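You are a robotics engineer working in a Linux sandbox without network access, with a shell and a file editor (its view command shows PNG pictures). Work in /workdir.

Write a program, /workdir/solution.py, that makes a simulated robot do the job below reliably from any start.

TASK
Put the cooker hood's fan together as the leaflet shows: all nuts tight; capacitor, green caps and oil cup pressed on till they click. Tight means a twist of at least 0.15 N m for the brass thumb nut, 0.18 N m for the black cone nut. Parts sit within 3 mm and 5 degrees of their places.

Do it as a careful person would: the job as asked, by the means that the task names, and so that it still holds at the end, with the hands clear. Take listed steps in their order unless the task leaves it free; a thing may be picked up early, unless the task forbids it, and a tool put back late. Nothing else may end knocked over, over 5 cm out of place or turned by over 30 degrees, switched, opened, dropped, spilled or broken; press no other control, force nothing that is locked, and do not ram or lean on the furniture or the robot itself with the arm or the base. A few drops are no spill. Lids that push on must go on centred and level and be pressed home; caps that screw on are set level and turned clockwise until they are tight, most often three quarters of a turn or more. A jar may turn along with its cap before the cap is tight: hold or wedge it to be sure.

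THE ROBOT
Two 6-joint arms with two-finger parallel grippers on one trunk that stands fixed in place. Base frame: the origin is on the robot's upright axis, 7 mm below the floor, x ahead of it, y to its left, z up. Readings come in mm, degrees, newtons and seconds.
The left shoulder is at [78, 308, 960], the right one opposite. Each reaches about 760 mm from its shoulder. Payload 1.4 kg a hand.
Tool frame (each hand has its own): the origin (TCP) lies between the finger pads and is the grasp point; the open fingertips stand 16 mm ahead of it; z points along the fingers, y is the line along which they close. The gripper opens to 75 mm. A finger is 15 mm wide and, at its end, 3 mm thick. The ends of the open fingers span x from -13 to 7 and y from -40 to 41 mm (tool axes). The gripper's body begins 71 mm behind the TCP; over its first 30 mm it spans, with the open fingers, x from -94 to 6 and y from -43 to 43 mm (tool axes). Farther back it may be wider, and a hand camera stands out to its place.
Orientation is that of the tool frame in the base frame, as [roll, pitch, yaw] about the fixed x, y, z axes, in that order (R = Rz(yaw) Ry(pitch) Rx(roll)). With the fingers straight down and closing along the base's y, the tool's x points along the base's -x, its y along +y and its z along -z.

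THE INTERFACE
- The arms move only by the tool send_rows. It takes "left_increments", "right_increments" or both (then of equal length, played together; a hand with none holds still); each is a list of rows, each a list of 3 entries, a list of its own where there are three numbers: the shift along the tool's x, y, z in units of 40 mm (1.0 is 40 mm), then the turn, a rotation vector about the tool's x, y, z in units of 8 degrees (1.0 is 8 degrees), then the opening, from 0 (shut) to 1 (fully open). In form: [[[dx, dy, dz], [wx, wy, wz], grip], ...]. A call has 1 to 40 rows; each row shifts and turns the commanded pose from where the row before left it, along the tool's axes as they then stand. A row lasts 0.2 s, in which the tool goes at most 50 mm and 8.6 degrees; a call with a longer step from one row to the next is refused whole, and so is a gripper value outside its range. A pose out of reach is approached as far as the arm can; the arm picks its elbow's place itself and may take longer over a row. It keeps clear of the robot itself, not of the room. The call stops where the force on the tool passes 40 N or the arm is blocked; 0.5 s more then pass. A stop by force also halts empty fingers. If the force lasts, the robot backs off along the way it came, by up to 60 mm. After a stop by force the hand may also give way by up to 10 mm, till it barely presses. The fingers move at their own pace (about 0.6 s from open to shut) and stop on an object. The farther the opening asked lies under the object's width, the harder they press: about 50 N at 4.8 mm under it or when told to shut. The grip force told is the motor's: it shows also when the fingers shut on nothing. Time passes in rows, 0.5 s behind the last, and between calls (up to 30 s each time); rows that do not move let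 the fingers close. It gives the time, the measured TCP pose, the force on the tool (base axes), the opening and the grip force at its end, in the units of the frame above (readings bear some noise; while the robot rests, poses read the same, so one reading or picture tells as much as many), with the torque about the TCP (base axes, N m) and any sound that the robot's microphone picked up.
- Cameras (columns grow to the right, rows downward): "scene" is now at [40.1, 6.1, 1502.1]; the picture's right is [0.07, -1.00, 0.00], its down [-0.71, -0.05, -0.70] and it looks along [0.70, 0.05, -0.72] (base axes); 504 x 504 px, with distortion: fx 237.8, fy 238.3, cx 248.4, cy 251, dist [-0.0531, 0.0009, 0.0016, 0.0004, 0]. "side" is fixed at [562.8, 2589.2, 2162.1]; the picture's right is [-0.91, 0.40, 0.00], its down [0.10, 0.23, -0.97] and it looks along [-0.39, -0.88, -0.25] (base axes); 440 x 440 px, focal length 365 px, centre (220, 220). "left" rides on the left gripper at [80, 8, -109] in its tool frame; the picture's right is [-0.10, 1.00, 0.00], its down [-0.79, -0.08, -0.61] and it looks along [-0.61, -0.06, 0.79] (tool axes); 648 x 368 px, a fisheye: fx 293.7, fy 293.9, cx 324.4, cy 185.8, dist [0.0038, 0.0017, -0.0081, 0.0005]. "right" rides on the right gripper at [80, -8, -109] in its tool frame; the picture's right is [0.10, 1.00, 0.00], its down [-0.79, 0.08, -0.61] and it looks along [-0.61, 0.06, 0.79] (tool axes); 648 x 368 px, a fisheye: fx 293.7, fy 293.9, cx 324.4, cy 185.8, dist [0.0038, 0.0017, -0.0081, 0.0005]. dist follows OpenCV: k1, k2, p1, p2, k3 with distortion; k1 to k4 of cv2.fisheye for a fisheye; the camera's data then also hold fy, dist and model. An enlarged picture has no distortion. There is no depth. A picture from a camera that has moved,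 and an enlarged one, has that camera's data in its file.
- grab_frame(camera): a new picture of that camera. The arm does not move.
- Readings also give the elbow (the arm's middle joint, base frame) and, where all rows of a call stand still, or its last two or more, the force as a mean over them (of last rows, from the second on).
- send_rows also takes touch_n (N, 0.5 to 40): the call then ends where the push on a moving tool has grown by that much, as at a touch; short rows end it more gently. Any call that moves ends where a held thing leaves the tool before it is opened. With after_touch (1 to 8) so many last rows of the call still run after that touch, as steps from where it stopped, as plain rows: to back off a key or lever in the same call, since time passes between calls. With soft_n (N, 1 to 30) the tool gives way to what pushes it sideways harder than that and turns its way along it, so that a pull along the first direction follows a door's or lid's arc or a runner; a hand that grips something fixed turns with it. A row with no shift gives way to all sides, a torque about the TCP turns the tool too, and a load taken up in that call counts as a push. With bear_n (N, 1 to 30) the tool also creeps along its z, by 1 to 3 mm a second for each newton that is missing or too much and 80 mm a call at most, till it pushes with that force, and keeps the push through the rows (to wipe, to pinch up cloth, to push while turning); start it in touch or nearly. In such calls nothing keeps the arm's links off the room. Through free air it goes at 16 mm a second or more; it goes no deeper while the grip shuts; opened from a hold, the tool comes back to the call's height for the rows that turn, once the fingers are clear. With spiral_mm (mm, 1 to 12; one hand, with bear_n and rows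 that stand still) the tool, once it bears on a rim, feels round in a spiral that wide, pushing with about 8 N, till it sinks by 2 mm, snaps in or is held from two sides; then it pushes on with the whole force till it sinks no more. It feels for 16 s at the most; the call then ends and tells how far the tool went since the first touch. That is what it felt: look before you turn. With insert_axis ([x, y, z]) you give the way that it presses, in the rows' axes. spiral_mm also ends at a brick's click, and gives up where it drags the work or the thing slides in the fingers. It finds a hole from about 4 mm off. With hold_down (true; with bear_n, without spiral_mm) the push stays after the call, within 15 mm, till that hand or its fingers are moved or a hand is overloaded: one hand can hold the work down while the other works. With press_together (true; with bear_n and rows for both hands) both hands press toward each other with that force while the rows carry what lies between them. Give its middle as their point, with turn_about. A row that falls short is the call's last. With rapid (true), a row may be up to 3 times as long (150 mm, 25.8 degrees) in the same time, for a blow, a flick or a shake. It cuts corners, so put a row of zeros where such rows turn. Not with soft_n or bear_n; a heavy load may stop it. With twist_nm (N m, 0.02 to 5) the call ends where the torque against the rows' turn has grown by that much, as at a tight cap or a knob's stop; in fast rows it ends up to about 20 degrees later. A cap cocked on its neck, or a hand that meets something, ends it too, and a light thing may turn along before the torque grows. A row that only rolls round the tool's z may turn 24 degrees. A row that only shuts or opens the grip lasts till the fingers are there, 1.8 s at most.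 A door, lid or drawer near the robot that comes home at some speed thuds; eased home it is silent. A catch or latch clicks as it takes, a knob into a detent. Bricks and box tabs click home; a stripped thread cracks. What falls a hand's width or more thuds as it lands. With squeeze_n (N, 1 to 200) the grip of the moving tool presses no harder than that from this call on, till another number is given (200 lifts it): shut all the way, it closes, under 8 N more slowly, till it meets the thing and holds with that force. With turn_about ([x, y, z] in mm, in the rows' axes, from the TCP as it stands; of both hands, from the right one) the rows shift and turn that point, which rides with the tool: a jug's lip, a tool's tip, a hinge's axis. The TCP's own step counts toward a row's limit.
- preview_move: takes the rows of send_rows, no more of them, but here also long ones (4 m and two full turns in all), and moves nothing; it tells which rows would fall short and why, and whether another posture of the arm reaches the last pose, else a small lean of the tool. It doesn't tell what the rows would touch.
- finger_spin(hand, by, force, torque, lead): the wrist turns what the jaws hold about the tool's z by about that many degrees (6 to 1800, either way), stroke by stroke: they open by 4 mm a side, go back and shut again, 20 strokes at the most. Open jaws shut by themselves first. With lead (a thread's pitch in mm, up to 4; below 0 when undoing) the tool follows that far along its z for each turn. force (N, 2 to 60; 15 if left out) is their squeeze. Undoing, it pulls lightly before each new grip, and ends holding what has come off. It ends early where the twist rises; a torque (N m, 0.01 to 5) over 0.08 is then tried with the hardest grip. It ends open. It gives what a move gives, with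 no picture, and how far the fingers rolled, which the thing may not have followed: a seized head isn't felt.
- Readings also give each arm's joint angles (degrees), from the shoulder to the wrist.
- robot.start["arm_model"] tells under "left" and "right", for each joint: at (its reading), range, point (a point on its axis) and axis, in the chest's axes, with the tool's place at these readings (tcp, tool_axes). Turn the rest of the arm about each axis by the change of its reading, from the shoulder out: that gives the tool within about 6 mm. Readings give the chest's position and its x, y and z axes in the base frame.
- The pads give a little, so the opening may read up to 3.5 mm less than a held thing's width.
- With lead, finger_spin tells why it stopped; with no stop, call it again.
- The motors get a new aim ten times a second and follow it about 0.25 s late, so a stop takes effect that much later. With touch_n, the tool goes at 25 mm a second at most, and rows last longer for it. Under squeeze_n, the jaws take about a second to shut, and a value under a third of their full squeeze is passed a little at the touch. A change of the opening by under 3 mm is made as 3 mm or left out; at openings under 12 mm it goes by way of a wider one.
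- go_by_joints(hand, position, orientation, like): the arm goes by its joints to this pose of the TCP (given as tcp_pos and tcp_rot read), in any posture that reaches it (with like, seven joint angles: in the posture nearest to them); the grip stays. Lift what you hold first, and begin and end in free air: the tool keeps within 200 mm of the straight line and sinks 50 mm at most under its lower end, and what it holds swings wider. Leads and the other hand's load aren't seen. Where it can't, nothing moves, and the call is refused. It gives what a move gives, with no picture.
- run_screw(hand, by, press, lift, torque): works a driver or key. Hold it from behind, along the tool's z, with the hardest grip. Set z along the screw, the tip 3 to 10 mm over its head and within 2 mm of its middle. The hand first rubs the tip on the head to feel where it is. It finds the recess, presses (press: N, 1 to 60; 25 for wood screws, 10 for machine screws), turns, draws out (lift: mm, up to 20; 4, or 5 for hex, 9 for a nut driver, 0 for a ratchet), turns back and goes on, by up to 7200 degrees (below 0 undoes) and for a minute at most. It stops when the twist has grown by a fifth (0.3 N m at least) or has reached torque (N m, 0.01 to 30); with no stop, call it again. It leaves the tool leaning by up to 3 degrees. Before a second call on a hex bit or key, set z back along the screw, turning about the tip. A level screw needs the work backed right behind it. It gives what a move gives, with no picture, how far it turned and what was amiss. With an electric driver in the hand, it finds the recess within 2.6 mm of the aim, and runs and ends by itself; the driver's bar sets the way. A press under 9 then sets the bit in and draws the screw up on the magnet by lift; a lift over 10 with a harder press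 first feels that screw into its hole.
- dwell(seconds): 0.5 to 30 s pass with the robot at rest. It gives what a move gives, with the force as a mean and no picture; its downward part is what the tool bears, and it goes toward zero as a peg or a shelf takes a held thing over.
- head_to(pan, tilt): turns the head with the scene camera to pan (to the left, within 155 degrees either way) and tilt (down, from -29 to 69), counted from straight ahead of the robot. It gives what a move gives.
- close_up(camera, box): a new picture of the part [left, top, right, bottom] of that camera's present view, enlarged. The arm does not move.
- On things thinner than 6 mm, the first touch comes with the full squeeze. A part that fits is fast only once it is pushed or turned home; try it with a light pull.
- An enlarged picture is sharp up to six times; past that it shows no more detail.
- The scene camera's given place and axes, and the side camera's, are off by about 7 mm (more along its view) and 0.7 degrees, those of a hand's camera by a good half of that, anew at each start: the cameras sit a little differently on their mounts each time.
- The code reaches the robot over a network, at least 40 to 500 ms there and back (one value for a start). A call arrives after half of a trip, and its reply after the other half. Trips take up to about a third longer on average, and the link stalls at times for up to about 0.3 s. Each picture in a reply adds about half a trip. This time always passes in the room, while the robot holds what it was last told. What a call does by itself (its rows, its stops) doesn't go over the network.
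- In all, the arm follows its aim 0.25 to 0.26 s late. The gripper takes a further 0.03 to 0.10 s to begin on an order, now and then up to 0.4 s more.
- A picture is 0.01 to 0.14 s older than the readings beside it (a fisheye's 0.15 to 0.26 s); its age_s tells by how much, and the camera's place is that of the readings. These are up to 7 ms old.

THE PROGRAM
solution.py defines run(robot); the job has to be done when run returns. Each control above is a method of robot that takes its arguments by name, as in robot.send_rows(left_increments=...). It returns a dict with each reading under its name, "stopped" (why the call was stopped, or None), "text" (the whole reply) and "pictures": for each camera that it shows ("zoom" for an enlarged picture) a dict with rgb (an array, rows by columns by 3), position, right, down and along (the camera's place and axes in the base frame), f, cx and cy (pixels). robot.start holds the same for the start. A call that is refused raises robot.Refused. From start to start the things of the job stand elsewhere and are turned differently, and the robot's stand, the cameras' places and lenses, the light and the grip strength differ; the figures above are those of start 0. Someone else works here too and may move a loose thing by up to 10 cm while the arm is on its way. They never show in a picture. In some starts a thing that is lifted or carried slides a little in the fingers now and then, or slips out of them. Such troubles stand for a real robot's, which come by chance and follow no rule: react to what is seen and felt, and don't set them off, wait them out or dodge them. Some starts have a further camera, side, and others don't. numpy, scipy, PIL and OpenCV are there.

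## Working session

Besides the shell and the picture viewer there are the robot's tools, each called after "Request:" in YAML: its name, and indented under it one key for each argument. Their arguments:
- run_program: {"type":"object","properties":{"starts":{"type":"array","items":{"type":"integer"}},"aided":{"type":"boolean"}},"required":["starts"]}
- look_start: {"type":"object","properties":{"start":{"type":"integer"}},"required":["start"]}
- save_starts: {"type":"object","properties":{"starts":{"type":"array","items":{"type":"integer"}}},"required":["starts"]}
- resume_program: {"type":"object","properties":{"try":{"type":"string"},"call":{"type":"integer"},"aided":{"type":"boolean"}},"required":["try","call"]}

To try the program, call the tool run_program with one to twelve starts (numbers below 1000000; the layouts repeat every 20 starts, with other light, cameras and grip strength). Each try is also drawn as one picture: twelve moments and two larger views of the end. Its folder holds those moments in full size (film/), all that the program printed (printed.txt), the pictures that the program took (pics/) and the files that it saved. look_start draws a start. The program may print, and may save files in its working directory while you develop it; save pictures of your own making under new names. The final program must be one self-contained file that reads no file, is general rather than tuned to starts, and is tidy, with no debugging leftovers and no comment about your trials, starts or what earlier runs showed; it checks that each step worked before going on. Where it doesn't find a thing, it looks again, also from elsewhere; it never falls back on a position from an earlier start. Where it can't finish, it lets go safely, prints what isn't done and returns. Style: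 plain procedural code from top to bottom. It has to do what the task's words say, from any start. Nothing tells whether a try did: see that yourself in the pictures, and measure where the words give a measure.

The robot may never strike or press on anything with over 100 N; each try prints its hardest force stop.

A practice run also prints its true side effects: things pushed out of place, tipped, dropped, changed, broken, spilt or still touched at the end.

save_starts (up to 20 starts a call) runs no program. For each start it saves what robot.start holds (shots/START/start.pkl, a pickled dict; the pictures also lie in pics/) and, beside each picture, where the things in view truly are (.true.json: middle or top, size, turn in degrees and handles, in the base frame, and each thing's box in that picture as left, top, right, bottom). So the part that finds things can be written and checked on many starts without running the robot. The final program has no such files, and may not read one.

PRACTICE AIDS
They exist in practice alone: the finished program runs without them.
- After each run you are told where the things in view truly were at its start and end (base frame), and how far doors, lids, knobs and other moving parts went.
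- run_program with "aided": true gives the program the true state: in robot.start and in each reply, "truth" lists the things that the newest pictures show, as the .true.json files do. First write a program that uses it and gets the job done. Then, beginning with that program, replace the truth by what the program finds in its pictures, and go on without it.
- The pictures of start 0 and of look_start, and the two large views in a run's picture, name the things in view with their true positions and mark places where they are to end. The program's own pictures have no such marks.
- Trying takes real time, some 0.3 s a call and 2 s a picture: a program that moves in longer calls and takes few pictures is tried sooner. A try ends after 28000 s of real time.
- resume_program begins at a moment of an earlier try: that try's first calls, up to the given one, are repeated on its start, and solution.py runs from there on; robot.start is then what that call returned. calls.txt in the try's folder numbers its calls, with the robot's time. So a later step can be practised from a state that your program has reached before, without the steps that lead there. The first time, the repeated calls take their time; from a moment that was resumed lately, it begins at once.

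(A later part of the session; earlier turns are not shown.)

```bash
cd /workdir && cat src/m7_find.py src/m9_run.py
```

```text
# ------------------------------------------------------------ finding parts

# For each kind: how many there are, its colour, and the height and radius of its coloured patch.
LOOKS = {'housing': (1, 'slate', 100, 78), 'motor': (1, 'blue', 20, 26), 'impeller': (1, 'grey', 15, 62),
         'grease guard': (1, 'grey', 14, 52), 'oil cup': (1, 'brown', 15, 23), 'capacitor': (1, 'grey', 9, 18),
         'cone nut': (1, 'black', 13, 14), 'spacer': (1, 'white', 8, 9), 'thumb nut': (3, 'brass', 11, 11),
         'rubber mount': (3, 'red', 7, 10), 'green cap': (3, 'green', 9, 8)}
BIG_KINDS = ('housing', 'motor', 'impeller', 'grease guard')
YAW_PERIOD = {'housing': 360, 'motor': 120, 'capacitor': 180}    # all other parts are round
TWO_ENDED = ('rubber mount', 'spacer')


def share_of(views, colour, *heights):
    """For each cell of the grid, the share of the views that see this colour there."""
    total, weights = 0, 1e-7
    for view in views:
        eye, image = view['camera'][:3, 3], likeness(view, colour)
        nearness = 1 / (np.square(GRID[:, :1, 0] - eye[0]) + np.square(GRID[:1, :, 1] - eye[1]) + 200 ** 2)
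        total += nearness * np.min([from_above(view, image, height) for height in heights], axis=0)
        weights += nearness * from_above(view, view['free'][::2, ::2], heights[0])
    return total / weights


def span_of(values, least):
    """The range that these coordinates of a filled rectangle cover."""
    edges = np.arange(values.min() - 4, values.max() + 5)
    counts = np.convolve(np.histogram(values, edges)[0], np.ones(3), 'same')
    full = np.flatnonzero(counts > least * np.percentile(counts, 80))
    return edges[full[0]] + 0.5, edges[full[-1]] + 0.5


def map_table(views):
    """Finds the mats, the table's near edge and the foot of the leaflet."""
    table = WORLD['table']
    cells = np.dstack([GRID, np.full(GRID.shape[:2], table)])
    wood = share_of(views, 'wood', table)
    patches = []
    for colour in ('yellow', 'orange'):
        mask = share_of(views, colour, table + MAT_HEIGHT, table + 3) > 0.15 + 0.5 * wood
        _, labels, stats, _ = cv2.connectedComponentsWithStats(cv2.morphologyEx(np.uint8(mask), cv2.MORPH_OPEN, disc(2)))
        if len(stats) < 2:
            raise RuntimeError('the %s mat was not found' % colour)
        patches.append(cells[labels == 1 + stats[1:, cv2.CC_STAT_AREA].argmax()])
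    yaw = (cv2.minAreaRect(np.vstack(patches)[:, :2].astype(np.float32))[2] + 45) % 90 - 45
    bench = pose(rot_z(yaw), WORLD['plate']['pose'][:3, 3])
    spans = np.array([[span_of(values, 0.23) for values in apply(invert(bench), patch).T[:2]] for patch in patches])
    WORLD['mats'] = [(bench @ pose(np.eye(3), np.r_[span.mean(axis=1), 0]), np.r_[np.ptp(span, axis=1) / 2, MAT_HEIGHT])
                     for span in spans]
    right, left = spans[:, 1].min(), spans[:, 1].max()
    depth, across, _ = apply(invert(bench), cells[wood > 0.35]).T
    edge = span_of(depth[(depth < 0) & (np.abs(across) < 140)], 0.4)[0]
    depth, across, _ = apply(invert(bench), cells[share_of(views, 'grey', table) > 0.35]).T
    feet = [np.percentile(np.r_[depth[(depth > 160) & (np.abs(across - y) < 20)], 330], 3) for y in (-80, 0, 80)]
    foot = np.polyfit((-80, 0, 80), feet, 1)
    ends = span_of(np.r_[across[(np.abs(depth - np.polyval(foot, across) - 35) < 20) & (np.abs(across) < 260)], 0], 0.5)
    leaflet = [(np.polyval(foot, y) + 0.2 * z, y, z) for y in np.linspace(*ends, 24) for z in range(0, 280, 15)]
    sides = [(x, y, z) for x in range(-300, 300, 20) for y in (left + 240, right - 270) for z in range(0, 100, 20)]
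    WORLD.update(bench=bench, edge=edge, foot=foot, right=right, left=left, walls=apply(bench, leaflet + sides))
    note('table', yaw, spans.ravel(), WORLD['mats'][0][1], WORLD['mats'][1][1], edge, foot, np.array(ends))  #DEV


def on_bench(point, inset):
    """Whether a point lies in the working area, by this much."""
    depth, across, _ = apply(invert(WORLD['bench']), point)
    far = np.polyval(WORLD['foot'], across) - 8 if abs(across) < 270 else WORLD['foot'][1] + 90
    return (WORLD['edge'] + inset < depth < far - inset
            and WORLD['right'] - 170 + inset < across < WORLD['left'] + 170 - inset)


def levels_near(point, radius):
    """The heights of the table, the mats or the plate within a radius of a point."""
    points = point + radius * np.vstack([circle(2, 1), np.zeros(3)])
    heights = np.zeros(len(points))
    for frame, corner in slabs():
        heights[(np.abs(apply(invert(frame), points)) < corner)[:, :2].all(axis=1)] = corner[2]
    return WORLD['table'] + np.unique(heights)


def resting_turns(kind, leaning):
    """The ways in which a part may stand or lie, and also lean if it is at a mat's edge."""
    if kind in BIG_KINDS:
        yaws = [rot_z(yaw) for yaw in range(0, YAW_PERIOD.get(kind, 1), 6)]
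        return yaws + [rot_z(yaw) @ rot_x(7) @ rot_z(-yaw) for yaw in range(0, 360, 60) if leaning]
    if kind == 'capacitor':
        return [rot_z(yaw) @ rot_x(tilt) for yaw in range(0, 180, 10) for tilt in (0, 90)]
    rings = [(0, 360), (90, 22.5), (180, 360)] + [(14, 60), (28, 45), (152, 45), (166, 60)] * leaning
    return [rot_z(yaw) @ rot_x(tilt) for tilt, step in rings for yaw in np.arange(0, 360, step)
            if tilt < 90 or kind not in TWO_ENDED or tilt + yaw / 180 < 91]


def resting_height(kind, turn):
    """How high a part's middle is over what it rests on."""
    return -((SHAPES[kind]['skin'] - SHAPES[kind]['centre']) @ turn[2]).min()


def locate(view, kind, middle, sway, blockers):
    """Finds how a part lies whose middle is within some sway mm of this point."""
    model, centre, eye = model_of(kind), SHAPES[kind]['centre'], view['camera'][:3, 3]
    size = SHAPES[kind]['size'] * view['focal'] / length(middle - eye)
    widths = [width for width in (7, 5, 3.5, 2.5, 1.7, 1.2, 1) if width < max(2, size / 12)]
    levels = levels_near(middle, SHAPES[kind]['size'] + sway)
    lean = 4 if kind in BIG_KINDS else 12
    cases = [(level, False, spread(sway, sway, 1, 0.6, 0.6, 12)) for level in levels]
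    cases.append((levels[0], True, spread(sway, sway, 3, lean, lean, 12)))
    fits = []
    for level, leaning, doubt in cases:
        guesses = []
        for turn in resting_turns(kind, leaning):
            point = eye + (middle - eye) * (level + resting_height(kind, turn) - eye[2]) / (middle - eye)[2]
            guesses.append(align(view, model, pose(turn, point - turn @ centre), doubt, blockers))
        for guess, _ in sorted(guesses, key=lambda guess: -guess[1])[:4]:
            found = fit(view, model, guess, doubt, blockers, guess, widths)
            beneath = levels_near(apply(found['pose'], centre), SHAPES[kind]['girth'] + 3 if leaning else 2)
            likely = len(beneath) > 1 if leaning else level in beneath
            fits.append((found['support'] * (0.92 if leaning else 1) * (1 if likely else 0.7), found))
    found = max(fits, key=lambda item: item[0])[1]
    if kind != 'housing':
        return found
    doubt = found['doubt'] + spread(1, 1, 1, 0.5, 0.5, 3)
    lug_for_lug = [found['pose'] @ pose(rot_z(yaw)) for yaw in {(a - b) % 360 for a in POST_ANGLES for b in POST_ANGLES}]
    return max((fit(view, model, frame, doubt, blockers, frame, widths) for frame in lug_for_lug),
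               key=lambda other: other['support'])


def clear_views(views, point, radius, blockers):
    """The views that show a ball in space best, the nearest first."""
    ball = point + radius * np.vstack([np.eye(3), -np.eye(3)[:2], np.zeros(3)])

    def cost(view):
        hidden = ~is_free(view, project(view, ball))
        for shape, at in blockers:
            hidden |= hidden_by(shape, at, ball, view['camera'][:3, 3])
        return length(point - view['camera'][:3, 3]) + 150 * hidden.sum()

    return sorted([view for view in views if is_free(view, project(view, ball)).sum() > 2], key=cost)


def is_taken(point):
    """Whether a known part lies there."""
    return any(length((point - middle_of(part))[:2]) < LOOKS[part['kind']][3] + 4
               or np.hypot(*(apply(pose_of(part), SHAPES[part['kind']]['skin']) - point).T[:2]).min() < 9.5 * (part['kind'] == 'motor')
               for part in things(WORLD['plate']))


def candidates(views, kind):
    """Places where a patch of this kind's colour and size shows, the clearest first."""
    _, colour, height, radius = LOOKS[kind]
    share = share_of(views, colour, WORLD['table'] + 6 + height).astype(np.float32)
    kernels = [disc(round(radius * scale / GRID_STEP)) for scale in (1, 1.8)]
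    inner, outer = [cv2.filter2D(share, -1, kernel / kernel.sum()) for kernel in kernels]
    evidence = inner - (1.2 if colour == 'grey' else 1) * outer
    peaks = np.argwhere((evidence > 0.07) & (evidence >= cv2.dilate(evidence, np.ones((radius + 1,) * 2, np.uint8))))
    places = [(evidence[tuple(cell)], np.r_[GRID[tuple(cell)], WORLD['table'] + 6 + height]) for cell in peaks]
    places.sort(key=lambda place: -place[0])
    return [(strength, point) for strength, point in places if on_bench(point, 0) and not is_taken(point)]


def examine(views, kind, point):
    """Fits a part at a candidate's place in the best view, and scores it in the next ones too."""
    blockers = [(SHAPES[thing['kind']], pose_of(thing)) for thing in things() if thing['kind'] in BIG_KINDS]
    views = clear_views(views, point, LOOKS[kind][3], blockers)[:3]
    if not views:
        return None, 0.0
    middle = np.r_[point[:2], WORLD['table'] + 8 + SHAPES[kind]['centre'][2]] if kind in BIG_KINDS else point
    sway = 3 + LOOKS[kind][3] / 6
    found = locate(views[0], kind, middle, sway, blockers)
    if kind in BIG_KINDS and found['score'] < 0.6:
        middle = apply(locate(views[0], kind, middle, 2.2 * sway, blockers)['pose'], SHAPES[kind]['centre'])
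        found = max(found, locate(views[0], kind, middle, sway / 2, blockers), key=lambda other: other['support'])
    scores = [found['score']]
    for view in views[1:]:
        found = fit(view, model_of(kind), found['pose'], found['doubt'] + spread(1.5, 1.5, 1.5, 1, 1, 1), blockers,
                    widths=(2.5, 1.5, 1))
        scores.append(found['score'])
    for view in views:
        view.pop('gradients', None)
    DEV['examined'] = views[-1], scores  #DEV
    return {'kind': kind, 'pose': found['pose']}, np.mean(scores)


def find_parts(views, kind):
    """Adds the parts of a kind that are not yet known and that these views show."""
    missing = LOOKS[kind][0] - sum(part['kind'] == kind for part in WORLD['parts'])
    if not missing:
        return
    finds = []
    for strength, point in candidates(views, kind)[:missing + 2]:
        part, score = examine(views, kind, point)
        note('candidate', kind, point.round(), strength, score, part and tilt_of(part['pose']))  #DEV
        if score > 0.42 and score + strength > 0.6:
            finds.append((score + strength, part))
    for _, part in sorted(finds, key=lambda find: -find[0]):
        if missing and not is_taken(part['pose'][:3, 3]):
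            WORLD['parts'].append(part)
            missing -= 1


def survey(roll):
    """Pictures of the table from high above, with the wrists rolled sideways by this much."""
    plate, views = WORLD['plate']['pose'][:3, 3], []
    for hand in ('right', 'left'):
        park()
        ends = [-SIDE[hand] * heading(point - shoulder(hand)) for point in (plate, (400, plate[1] + SIDE[hand] * 500, 0))]
        for reach, count in (((-25, 112, 82), 3), ((10, 75, 82), 4), ((38, 44, 82), 4)):
            for slew in np.linspace(*ends, count):
                swing_to(hand, [slew + 0.8 * roll, *reach, 90 + roll, 0])
                views.append(take_view(hand, (FISHEYE_CENTRE[0], 0), 150))
            ends.reverse()
    return views


def take_stock(views):
    for kind in LOOKS:
        find_parts(views, kind)


def go_and_look(hand, point, distance, *but):
    """Brings the hand's camera to a clear view of a point, from about this far."""
    points, blockers = obstacles(), blockers_for(hand, *but)
    ball = point + 12 * np.vstack([np.eye(3), -np.eye(3)[:2]])

    def cost(q):
        eye = (tool_at(hand, q) @ CAMERA_MOUNT[hand])[:3, 3]
        hidden = sum(hidden_by(shape, at, ball, eye).sum() for shape, at in blockers)
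        return length(eye - point) + 60 * hidden + 2 * abs(angle_between(eye - point, UP) - 38) + 0.3 * abs(q[5])

    options = [q for q in viewpoints(hand, point, distance, distance + 170, 40)
               if clearance(tool_at(hand, q), 75, points) > 24]
    return any(travel(hand, q) for q in sorted(options, key=cost)[:3])


def read_label(view, frame):
    """Turns a lying capacitor's frame so that its top is the end that the print lies nearer to."""
    face = np.sign(frame[2, 1])
    x, z = np.meshgrid(*[np.arange(-14.5, 14.6, 0.25)] * 2)
    pixels = project(view, apply(frame, np.dstack([x, np.full(x.shape, 9 * face), z + 17])))
    image = cv2.remap(view['rgb'].mean(axis=2), pixels.astype(np.float32), None, cv2.INTER_LINEAR)
    ink = cv2.morphologyEx(cv2.GaussianBlur(image, (0, 0), 1.5), cv2.MORPH_TOPHAT, disc(9))
    ink = ink > 0.5 * np.percentile(ink, 97)
    offset = np.array([x[ink].mean(), z[ink].mean()])
    note('label', offset, ink.mean())  #DEV
    quarter = round(math.degrees(math.atan2(*offset)) / 90)
    return frame @ turned_about(np.eye(4), SHAPES['capacitor']['centre'], rot_y(90 * quarter))


def least_score(kind):
    """The share of a part's edges that must show for it to count as seen. Those of the nuts are faint."""
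    return (0.41 if kind in SCREWED else 0.49) - 0.04 * WORLD['slack']


def inspect(part):
    """Takes a close look at how a loose part lies, and tells whether it is still there."""
    kind, middle = part['kind'], middle_of(part)
    size = SHAPES[kind]['size']
    hand = min(SIDE, key=lambda hand: reach_to(hand, part))
    go_and_look(hand, middle, 150 + 1.5 * size, part)
    view, blockers = photograph(hand, middle, 1.1 * size + 22), blockers_for(hand, part)
    found = locate(view, kind, middle, 5, blockers)
    if kind == 'capacitor' and abs(found['pose'][2, 1]) > 0.7:
        frame = read_label(view, found['pose'])
        found = fit(view, model_of(kind), frame, found['doubt'] + spread(1, 1, 0.5, 1, 1, 1), blockers, frame, (7, 4, 2, 1))
    note('inspect', kind, hand, view['n'], found['score'], tilt_of(found['pose']), middle_of({'kind': kind, 'pose': found['pose']}) - middle)  #DEV
    show(view, 'inspect %.2f' % found['score'], (model_of(kind), found['pose'], blockers))  #DEV
    if found['score'] > least_score(kind):
        part['pose'], part['doubt'] = found['pose'], found['doubt']
        return True
    WORLD['surprise'] = middle
    look_again(hand, part)
    return False


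def look_again(hand, part):
    """Forgets where a part was, and looks for it round that place."""
    middle, size = middle_of(part), SHAPES[part['kind']]['size']
    WORLD['parts'] = [other for other in WORLD['parts'] if other is not part]
    views = []
    for offset in (-50, 0, 50):
        point = np.array([middle[0], middle[1] + offset, WORLD['table']])
        go_and_look(hand, point, 320 + size / 2)
        views.append(photograph(hand, point, 180 + size))
    take_stock(views)


def review():
    """After a hand has met or seen something unexpected, checks that the big parts near it are where they were."""
    point = WORLD['surprise']
    for kind in BIG_KINDS:
        for part in loose(kind):
            if point is not None and length((middle_of(part) - point)[:2]) < SHAPES[kind]['girth'] + 200:
                inspect(part)
    WORLD['surprise'] = None
# ---------------------------------------------------------------------- run

def wake(robot):
    """Sets up the records and takes both arms to their resting place."""
    WORLD.clear()
    WORLD.update(robot=robot, plate={'kind': 'plate'}, parts=[], mats=[], walls=np.zeros((0, 3)),
                 clicked=False, surprise=None, slack=0, random=np.random.default_rng(1))
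    for hand in SIDE:
        ARM[hand] = {'calibration': CALIBRATION_GUESS, 'stiction': np.full((2, 6), 0.5), 'opening': 75, 'part': None}
    take_readings(robot.start)
    for hand in SIDE:
        reset_command(hand)
        if DEV.get('resume'): continue  #DEV
        swing_to(hand, np.r_[ARM[hand]['q'][0], HOME[1:]])
        swing_to(hand, HOME)


def next_loose(kind):
    """A loose part of this kind. If none is known, or if a big part has gone, it is looked for from other sides."""
    for roll in (15, -15, 0, None):
        lacking = [big for big in BIG_KINDS if not loose(big) + fitted(big)] + [kind] * (not loose(kind))
        if not lacking:
            break
        if roll is None:
            raise RuntimeError('the %s was not found' % lacking[0])
        take_stock(survey(roll))
    return min(loose(kind), key=lambda part: (part.get('tries', 0) // 4, middle_of(part)[0]))


def fetch_and_put_on(kind, place):
    """Gets a part of this kind onto its place, standing it upright first if need be."""
    home = home_of(kind, place)
    for attempt in range(12):
        review()
        part = next_loose(kind)
        part['tries'] = part.get('tries', 0) + 1
        WORLD['slack'] = 0.4 * max(0, attempt - 4)
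        if not inspect(part):
            continue
        level_plate()
        ways = {hand: placings(hand, kind, home) for hand in SIDE}
        ease = {hand: min(ways[hand].values(), default=(999,))[0] for hand in SIDE}
        part['pose'] = levelled(part)
        plan = best_transfer(part, part['pose'], ways)
        note('PLAN', kind, plan, ease, time.process_time())  #DEV
        limit = min(ease.values()) + 45 + 12 * attempt
        if plan is None or plan[0] > limit:
            if regrasp(part, sorted(SIDE, key=ease.get), lambda at: (best_transfer(part, at, ways) or (999,))[0] < limit):
                continue
        if plan is None:
            make_room_for(part)
            continue
        _, hand, grasp, yaw = plan
        if pick(hand, part, grasp):
            if put_on(hand, home @ pose(rot_z(yaw))):
                return hand, part, grasp
            put_aside(hand, grasp)
            if search_for_plate(hand):
                bring_plate()
    raise RuntimeError('the %s could not be put on' % kind)


def refit(hand, part, grasp):
    """Takes hold of a part that does not sit right, to press it again or to put it on anew."""
    only_press = part['kind'] in CLICKING and (WORLD['clicked'] or is_centred(part))
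    part['pose'] = WORLD['plate']['pose'] @ part.pop('seat')
    if only_press and take_hold(hand, part, grasp):
        leave_on(hand, part['goal'])
    elif pick(hand, part, grasp):
        put_on(hand, part['goal'])
    put_aside(hand, grasp)


def secure(hand, part, grasp):
    """Checks a part that was put on, and sees to it that it is home and fast; tells whether it is."""
    kind = part['kind']
    for attempt in range(3):
        if 'seat' not in part or not measure_seat(hand, part):
            break
        if kind in SCREWED and is_centred(part):
            if screw_down(part):
                return True
            hand = widest_stroke(part)[0]
        elif is_home(part) and (WORLD['clicked'] or kind not in CLICKING or attempt == 2):
            return True
        else:
            refit(hand, part, grasp)
    return False


def clear_for_housing():
    """Moves away the parts that the hands could hardly get at with the housing on the plate."""
    housing = {'kind': 'housing', 'seat': home_of('housing', AXIS)}

    def is_shut_in(part):
        frame = levelled(part)
        WORLD['parts'].append(housing)
        count = sum(len(picks(hand, part, frame, tilts_near(frame), *loose('housing'))) for hand in SIDE)
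        WORLD['parts'].pop()
        note('shut in?', part['kind'], count)  #DEV
        return count < 6

    for _ in range(6):
        near = [part for part in loose() if part['kind'] != 'housing'
                and length((middle_of(part) - middle_of(housing))[:2]) < 240]
        part = next(filter(is_shut_in, near), None)
        if part is None or not move_away(part):
            break


def mount(kind, place):
    """One step of the leaflet."""
    if kind == 'housing':
        clear_for_housing()
    for _ in range(4):
        hand, part, grasp = fetch_and_put_on(kind, place)
        if secure(hand, part, grasp):
            part.update(home=True, seat=shifted(part['goal'], (part['seat'] - part['goal'])[:3, 3] * (0.8, 0.8, 0)))
            return
        note('NOT SECURED', kind)  #DEV
        search_for_plate(hand)
        if 'seat' in part:
            look_again(hand, part)
    raise RuntimeError('the %s does not sit as it should' % kind)


def get_ready():
    calibrate()
    views = survey(0)
    map_table(views)
    take_stock(views)
    for kind, (count, *_) in LOOKS.items():
        if len(loose(kind)) < count:
            take_stock(survey(15))
            break
    save_state('stock')  #DEV
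    bring_plate()
    save_state('plate')  #DEV


def run(robot):
    to_do = [(kind, place) for kind, (places, _, _) in STEPS.items() for place in places]
    wake(robot)
    try:
        get_ready()
        while to_do:
            note('==== STEP', 17 - len(to_do), to_do[0][0])  #DEV
            mount(*to_do[0])
            save_state(str(17 - len(to_do)))  #DEV
            to_do.pop(0)
        print('The fan is put together.')
    except (RuntimeError, robot.Refused) as trouble:
        note(traceback.format_exc())  #DEV
        print('Stopped, as %s. Not done: %s.' % (trouble, ', '.join(kind for kind, _ in to_do)))
    for hand in SIDE:
        if ARM[hand]['part']:
            set_down(hand, ARM[hand]['part']['pose'])
    if 'table' in WORLD:
        park()
```

```bash
cd /workdir && cat src/m8_handle.py
```

```text
# ------------------------------------------------------ picking and setting down

# For each kind: the width that is gripped, the height of the pads on the part,
# the least height of the fingertips, and the squeeze in newtons.
GRIPS = {'capacitor': (18, 20, 14, 200), 'rubber mount': (20, 6, 2, 12), 'motor': (52, 18, 9, 200),
         'thumb nut': (22, 12.5, 4, 200), 'spacer': (18, 6, 2, 30), 'impeller': (24, 11, 6.6, 200),
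         'cone nut': (27.5, 8, 2, 200), 'housing': (3, 116, 111.6, 200), 'green cap': (16, 9, 2.5, 30),
         'grease guard': (36, 35, 31.1, 200), 'oil cup': (46, 13, 4, 30)}
COLLAR_RADIUS = 51.5
AZIMUTHS = range(0, 360, 15)
UPRIGHT_TILTS = (12, 18, 6, 24, 0, 30, 36, 42, 48, 54, -12, -24, -36)


def is_endwise(kind, grasp):
    """A grasp is its azimuth, its tilt and a side: of the housing's collar, or of another part's two ends."""
    return kind != 'housing' and grasp[2] != 0


def facing(kind, grasp):
    return rot_z(grasp[0]) @ rot_x(90 * grasp[2] * is_endwise(kind, grasp))


def grasp_pose(kind, grasp):
    """The tool's pose in the part's frame."""
    _, tilt, side = grasp
    _, height, floor, _ = GRIPS[kind]
    axes = facing(kind, grasp) @ rot_y(-tilt) @ FINGERS_DOWN
    if is_endwise(kind, grasp):
        return pose(axes, SHAPES[kind]['centre'] - axes @ PAD)
    tips = 6 * abs(axes[2, 2]) + 6.3 * abs(axes[2, 0])
    if abs(tilt) < 70:
        height = max(height, floor + tips)
    elif abs(tilt) > 110:
        height = min(height, SHAPES[kind]['height'] - 2 - tips)
    return pose(axes, height * UP + side * COLLAR_RADIUS * axes[:, 1] - axes @ PAD)


def grip_width(kind, grasp):
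    if is_endwise(kind, grasp):
        return SHAPES[kind]['height']
    return 32 if kind == 'capacitor' and grasp[0] % 180 else GRIPS[kind][0]


def open_width(kind, grasp):
    return grip_width(kind, grasp) + (20 if kind == 'housing' else 12)


def posture_cost(hand, tools, width, points, least=3.5):
    """How awkward these poses of the tool are, or None where one is out of reach or touches something."""
    joints = list(itertools.takewhile(lambda q: q is not None, (joints_for(hand, tool, 1) for tool in tools)))
    if len(joints) < len(tools):
        return None
    if min(clearance(tool, width, points) for tool in tools) < least:
        return None
    gap = min(gap_to_hand(apply(invert(tool), points), width + 4) for tool in tools)
    return 1.5 * max(0, 10 - min(map(room_in_joints, joints))) + 2 * max(0, 8 - gap) + 0.04 * abs(joints[0][5])


def levelled(part):
    """A round part's frame, spun about its axis so that its y is level."""
    frame = part['pose']
    if part['kind'] in YAW_PERIOD or abs(frame[2, 2]) > 0.997:
        return frame
    return frame @ pose(rot_z(heading(frame[2])))


def picking_pose(kind, frame, grasp):
    """The tool's pose on a loose part, raised or shifted by what the fingertips need; None if that is too much."""
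    tool = frame @ grasp_pose(kind, grasp)
    tips = np.vstack([finger_corners(width, side)[:12] for side in (1, -1)
                      for width in (grip_width(kind, grasp), open_width(kind, grasp))])
    by_curved_sides = kind != 'capacitor' and abs(frame[2, 2]) < 0.7 and not is_endwise(kind, grasp)
    highest = min(apply(tool, PAD)[2] + (-1 if by_curved_sides else 4.5), apply(frame, SHAPES[kind]['skin'])[:, 2].max() - 4)
    for rise in np.arange(0, max(highest - apply(tool, tips)[:, 2].min(), 0.1), 0.5):
        for aside in (0, 1, -1):
            moved = shifted(tool, rise * UP + aside * min(3 * rise, 3.5) * np.cross(tool[:3, 1], UP))
            if gap_to_ground(apply(moved, tips)) > 3.6 - WORLD['slack']:
                return moved
    return None


def pick_cost(hand, kind, frame, grasp, points):
    nominal = frame @ grasp_pose(kind, grasp)
    if abs(nominal[2, 1]) > 0.45 or joints_for(hand, nominal) is None:
        return None
    if is_endwise(kind, grasp) and frame[2, :3] @ facing(kind, grasp)[:, 0] > -0.8:
        return None
    tool = picking_pose(kind, frame, grasp)
    if tool is None:
        return None
    tools = [shifted(tool, rise * UP) for rise in (0, 12, 28)]
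    cost = posture_cost(hand, tools, open_width(kind, grasp), points, (2.3 if kind in BIG_KINDS else 3.5) - WORLD['slack'])
    return cost and (cost + 2 * length((tool - nominal)[:3, 3]) + 0.3 * abs(angle_between(tool[:3, 0], UP) - 102)
                     + 15 * abs(tool[2, 1]) + 10 * is_endwise(kind, grasp))


def grasps_of(kind, tilts):
    azimuths = range(0, 360, 90) if kind == 'capacitor' else AZIMUTHS
    sides = (1, -1) if kind == 'housing' else (0,)
    endwise = itertools.product((0, 90, 180, 270), [tilt for tilt in tilts if tilt > 0], (1, -1))
    return list(itertools.product(azimuths, tilts, sides)) + list(endwise) * (90 in tilts)


def picks(hand, part, frame, tilts, *but):
    """The grasps with which this hand can take a part that lies at frame, the best first."""
    points = obstacles(*but, *[part] * (part['kind'] not in BIG_KINDS), near=frame[:3, 3])
    costs = [(pick_cost(hand, part['kind'], frame, grasp, points), grasp) for grasp in grasps_of(part['kind'], tilts)]
    return sorted(item for item in costs if item[0] is not None)


def sight_part(hand, part, extra):
    """Refines a loose part's pose from where the hand is now; tells whether it is there."""
    kind = part['kind']
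    view, blockers = photograph(hand, middle_of(part), SHAPES[kind]['size'] + 12), blockers_for(hand, part)
    found = fit(view, model_of(kind), part['pose'], part['doubt'] + extra, blockers, widths=(7, 4, 2.5, 1.5, 1))
    note('sight part', view['n'], found['score'], difference(found['pose'], part['pose']))  #DEV
    show(view, 'part %.2f' % found['score'], (model_of(kind), found['pose'], blockers))  #DEV
    if found['score'] < least_score(kind) - 0.08:
        return False
    part['pose'], part['doubt'] = found['pose'], found['doubt']
    return True


def in_base_axes(tool, doubt):
    axes = np.kron(np.eye(2), tool[:3, :3])
    return axes @ doubt @ axes.T


def sight_load(hand, view):
    """Measures how the part sits in the fingers, where it may have slid or turned."""
    arm = ARM[hand]
    tool, model = tool_now(hand), model_of(arm['part']['kind'])
    expected, blockers = tool @ arm['hold'], blockers_for(hand)[:-1]
    found = fit(view, model, expected, in_base_axes(tool, spread(0.6, 0.4, 0.6, 0.6, 1.5, 0.6)), blockers, expected)
    if found['score'] < arm['sharpness'] - 0.08:
        doubt = in_base_axes(tool, spread(3, 0.5, 3, 2, 6, 2))
        turned = [turned_about(expected, apply(tool, PAD), rotation_of(turn * tool[:3, 1])) for turn in (-16, -8, 0, 8, 16)]
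        fits = [fit(view, model, frame, doubt, blockers, widths=(9, 6, 4, 2.5, 1.5, 1)) for frame in turned]
        best = max(fits, key=lambda other: other['support'])
        found = best if best['score'] > found['score'] + 0.04 else found
    note('load', view['n'], found['score'], difference(invert(tool) @ found['pose'], arm['hold']))  #DEV
    arm['hold'], arm['sharpness'] = invert(tool) @ found['pose'], found['score']
    return found['score'] > 0.35


def photograph_load(hand):
    shape, hold = load_of(hand)
    return photograph(hand, apply(tool_now(hand) @ hold, 0.4 * shape['centre']), 1.1 * shape['size'] + 16)


def is_holding(hand):
    """Whether the part is still between the fingers. If not, it is taken to lie below them."""
    arm, part = ARM[hand], ARM[hand]['part']
    if part and abs(arm['width'] - arm['held_width']) > min(3.5, 0.6 * arm['held_width']):
        note('LOST', arm['part']['kind'], arm['width'], arm['held_width'])  #DEV
        let_go(hand, 12)
        lowest = apply(part['pose'], SHAPES[part['kind']]['skin'])[:, 2].min()
        part['pose'] = shifted(part['pose'], (levels_near(middle_of(part), 2)[-1] - lowest) * UP)
    return arm['part'] is not None


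def close_on(hand, part, width, squeeze):
    """Shuts the jaws on a part, and tells whether they hold something of this width."""
    arm = ARM[hand]
    set_jaws(hand, 0, squeeze)
    note('closed', part['kind'], arm['width'], width)  #DEV
    if not max(0.6, width - 4.5) < arm['width'] < width + 2.5:
        set_jaws(hand, width + 12)
        return False
    hold = invert(tool_now(hand)) @ pose_of(part)
    arm.update(part=part, hold=hold, first_hold=hold, held_width=arm['width'], sharpness=0.75)
    return True


def let_go(hand, extra):
    arm = ARM[hand]
    part, arm['part'] = arm['part'], None
    part['pose'], part['doubt'] = tool_now(hand) @ arm['hold'], spread(1, 1, 1, 3, 3, 3)
    set_jaws(hand, arm['held_width'] + extra)


def rise(hand, height, speed=12):
    return glide(hand, shifted(tool_now(hand), height * UP), speed)


def lift(hand, height):
    """Raises the hand, and learns a big part's weight from how far the arm falls short."""
    part, goal = ARM[hand]['part'], shifted(tool_now(hand), height * UP)
    wanted = joints_for(hand, goal, -2.5)
    for _ in range(3):
        glide(hand, goal)
        if wanted is None or part is None or part['kind'] not in BIG_KINDS:
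            break
        sag = sag_per_newton(hand, wanted)
        extra = sag @ (wanted - ARM[hand]['q']) / (sag @ sag)
        part['weight'] = min(max(part.get('weight', 0) + extra, 0), 10)
        note('weight', part['weight'], wanted - ARM[hand]['q'], sag)  #DEV
        if extra < 1.5:
            break


def take_hold(hand, part, grasp):
    """Grips a part where it lies; tells whether the hand has it."""
    arm, kind = ARM[hand], part['kind']
    note('PICK', hand, kind, grasp, part['pose'][:3, 3])  #DEV
    arm['opening'] = open_width(kind, grasp)
    grip = invert(part['pose']) @ picking_pose(kind, part['pose'], grasp)
    if not travel(hand, joints_for(hand, shifted(part['pose'] @ grip, 28 * UP))):
        return False
    if not sight_part(hand, part, spread(2, 2, 1, 1, 1, 1)):
        WORLD['surprise'] = middle_of(part)
        return False
    arrived = glide(hand, part['pose'] @ grip, 8)
    trim(hand, part['pose'] @ grip, 1)
    if arrived and sight_part(hand, part, spread(1, 1, 0.3, 0.5, 0.5, 0.5)):
        trim(hand, part['pose'] @ grip, 0.8)
        note('at grasp', difference(part['pose'] @ grip, tool_now(hand)))  #DEV
        if is_near(hand, part['pose'] @ grip, 5) and close_on(hand, part, grip_width(kind, grasp), GRIPS[kind][3]):
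            pads = apply(arm['hold'] @ grip, PAD)
            squared = turned_about(arm['hold'], pads, swing((arm['hold'] @ grip)[:3, 1], (0, 1, 0)))
            arm['hold'] = shifted(squared, (0, -pads[1], 0))
            view = photograph_load(hand)
            sight_load(hand, view)
            show(view, 'held', (model_of(kind), tool_now(hand) @ arm['hold']))  #DEV
            return True
    WORLD['surprise'] = middle_of(part)
    rise(hand, 28)
    return False


def pick(hand, part, grasp):
    if take_hold(hand, part, grasp):
        lift(hand, 28)
    return is_holding(hand)


def free_spots(part, hands):
    """Flat places with room for a part, those that suit these hands first."""
    shape = SHAPES[part['kind']]
    girth = shape['girth' if part['kind'] in BIG_KINDS else 'size']
    foot = min(girth, 81)
    points = obstacles(part)
    needed = np.where(points[:, 2] > WORLD['table'] + 55, girth, foot)
    spots = []
    for depth in np.arange(WORLD['edge'], WORLD['foot'][1], 25):
        for across in np.arange(WORLD['right'] - 125, WORLD['left'], 25):
            spot = apply(WORLD['bench'], (depth, across, 0))
            room = (np.hypot(*(points - spot).T[:2]) - needed).min()
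            levels = levels_near(spot, foot + 12)
            off_plate = np.abs(apply(invert(WORLD['plate']['pose']), spot)[:2]).max() > PLATE_SLAB[0]
            if room > 22 and len(levels) == 1 and off_plate and abs(across) > 130 + girth and on_bench(spot, foot + 45):
                strain = sum(abs(length((spot - shoulder(hand))[:2]) - 370) for hand in hands)
                spots.append((strain - 2 * min(room, 90), (*spot[:2], levels[0])))
    chosen = []
    for _, spot in sorted(spots):
        if all(math.dist(spot, other) > 45 for other in chosen):
            chosen.append(np.array(spot))
    return chosen[:14]


def setting_down(hand, part, grasp, quarters, spots, wanted):
    """Where a part in this grasp can be set down so that wanted holds: the tool's pose, or None.

    quarters is 0 for upright, 1 or -1 for on its side, and 2 or -2 for upside down.
    """
    kind = part['kind']
    tilt = grasp[1]
    exact = tilt - 90 * quarters
    pitches = [pitch for pitch in dict.fromkeys((exact, min(max(exact, -35), 46)))
               if abs(pitch - exact) < (3 if kind in BIG_KINDS else 14) and -46 < pitch < 70]
    if is_endwise(kind, grasp) and quarters != 1:
        return None
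    grip, centre = grasp_pose(kind, grasp), SHAPES[kind]['centre']
    for spot, pitch in itertools.product(spots, pitches):
        points = obstacles(part, near=spot)
        for yaw in heading(spot - shoulder(hand)) + np.array([0, 25, -25, 50, -50, 75, -75, 100, -100]):
            released, resting = [rot_z(yaw) @ rot_y(angle) @ facing(kind, grasp).T for angle in (tilt - pitch, 90 * quarters)]
            tool = pose(released, spot + resting_height(kind, released) * UP - released @ centre) @ grip
            frame = pose(resting, spot + resting_height(kind, resting) * UP - resting @ centre)
            cost = posture_cost(hand, [shifted(tool, height * UP) for height in (2.5, 30)], open_width(kind, grasp), points)
            if cost is not None and cost < 12 and wanted(frame):
                return tool @ invert(grip)
    return None


def room_below(hand, level):
    """How far the hand can sink till its load is at this level, or till it nears the ground itself."""
    arm, tool = ARM[hand], tool_now(hand)
    corners = np.vstack([BODY_CORNERS, finger_corners(arm['width'], 1), finger_corners(arm['width'], -1)])
    lowest = apply(tool @ arm['hold'], SHAPES[arm['part']['kind']]['skin'])[:, 2].min()
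    return min(lowest - level, gap_to_ground(apply(tool, corners)) - 2.5)


def set_down(hand, frame):
    """Sets the held part down at frame and lets go of it, unless something is in the way."""
    arm = ARM[hand]
    note('SET DOWN', hand, frame[:3, 3], tilt_of(frame))  #DEV
    level = apply(frame, SHAPES[arm['part']['kind']]['skin'])[:, 2].min()
    pivoted = angle_between(arm['hold'][:3, 2], arm['first_hold'][:3, 2]) > 12
    above = joints_for(hand, shifted(frame @ invert(arm['first_hold' if pivoted else 'hold']), 22 * UP), -3)
    if above is None or not travel(hand, above) or not is_holding(hand):
        return
    sight_load(hand, photograph_load(hand))
    for _ in range(3):
        drop = room_below(hand, level)
        if drop < 4:
            trim(hand, shifted(tool_now(hand), -drop * UP), 0.6, 2)
            break
        rise(hand, 1 - drop, 6)
    note('down', room_below(hand, level))  #DEV
    if room_below(hand, level) < 6:
        let_go(hand, 12)
    else:
        WORLD['surprise'] = frame[:3, 3]
    rise(hand, 30)


def put_aside(hand, grasp):
    """Empties a hand: its part goes to a free spot, or else back to where it was taken from."""
    for attempt in range(4):
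        if not is_holding(hand):
            return
        part = ARM[hand]['part']
        small = part['kind'] not in BIG_KINDS
        if small:
            review()
        spots = free_spots(part, [hand])[3 * attempt:]
        targets = (setting_down(hand, part, grasp, quarters, spots, lambda frame: True)
                   for quarters in (0, small * round(grasp[1] / 90)))
        set_down(hand, next((target for target in targets if target is not None), part['pose']))
    if is_holding(hand):
        raise RuntimeError('there is no room to set the %s down' % ARM[hand]['part']['kind'])


def tilts_near(frame):
    return [tilt for tilt in range(-174, 181, 6) if abs(abs(tilt) - tilt_of(frame)) < 56]


def regrasp(part, placers, wanted):
    """Takes a part and sets it down nearer to upright, or else where it is easier to get at."""
    frame = part['pose'] = levelled(part)
    lying = round(tilt_of(frame) / 90)
    options = {hand: picks(hand, part, frame, tilts_near(frame)) for hand in SIDE}

    def can_be_turned_up(at):
        tilts = (48, 54, -48, -42) if tilt_of(at) < 135 else (144, 138, -138, -132)
        return any(picks(hand, part, at, tilts) for hand in placers)

    aims = [(0, wanted), (1, can_be_turned_up), (2, can_be_turned_up)][:lying + 1] + [(lying, lambda at: True)]
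    for turns, suits in aims:
        for hand in sorted(SIDE, key=lambda hand: options[hand][:1] or [(999,)]):
            spots = free_spots(part, {hand, placers[0]}) if options[hand] else []
            best = {grasp[1:]: (cost, grasp) for cost, grasp in reversed(options[hand])}
            for _, grasp in sorted(best.values()):
                target = setting_down(hand, part, grasp, turns if grasp[1] > 0 else -turns, spots, suits)
                if target is not None:
                    if pick(hand, part, grasp):
                        set_down(hand, target)
                        put_aside(hand, grasp)
                    return True
    note('NO REGRASP', part['kind'], {hand: len(options[hand]) for hand in SIDE})  #DEV
    return False


def move_away(part):
    hands = sorted(SIDE, key=lambda hand: reach_to(hand, part))
    return not inspect(part) or regrasp(part, hands, lambda at: length((at - part['pose'])[:2, 3]) > 90)


def make_room_for(part):
    """Moves the loose neighbour that keeps most grasps off a part."""
    frame = levelled(part)

    def grasps_without(*others):
        return sum(len(picks(hand, part, frame, tilts_near(frame), *others)) for hand in SIDE)

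    def distance(other):
        return length(middle_of(other) - middle_of(part)) - SHAPES[other['kind']]['girth']

    others = sorted([other for other in loose() if other is not part and distance(other) < 170], key=distance)
    if grasps_without(*others) > grasps_without():
        move_away(max(others, key=grasps_without))
```

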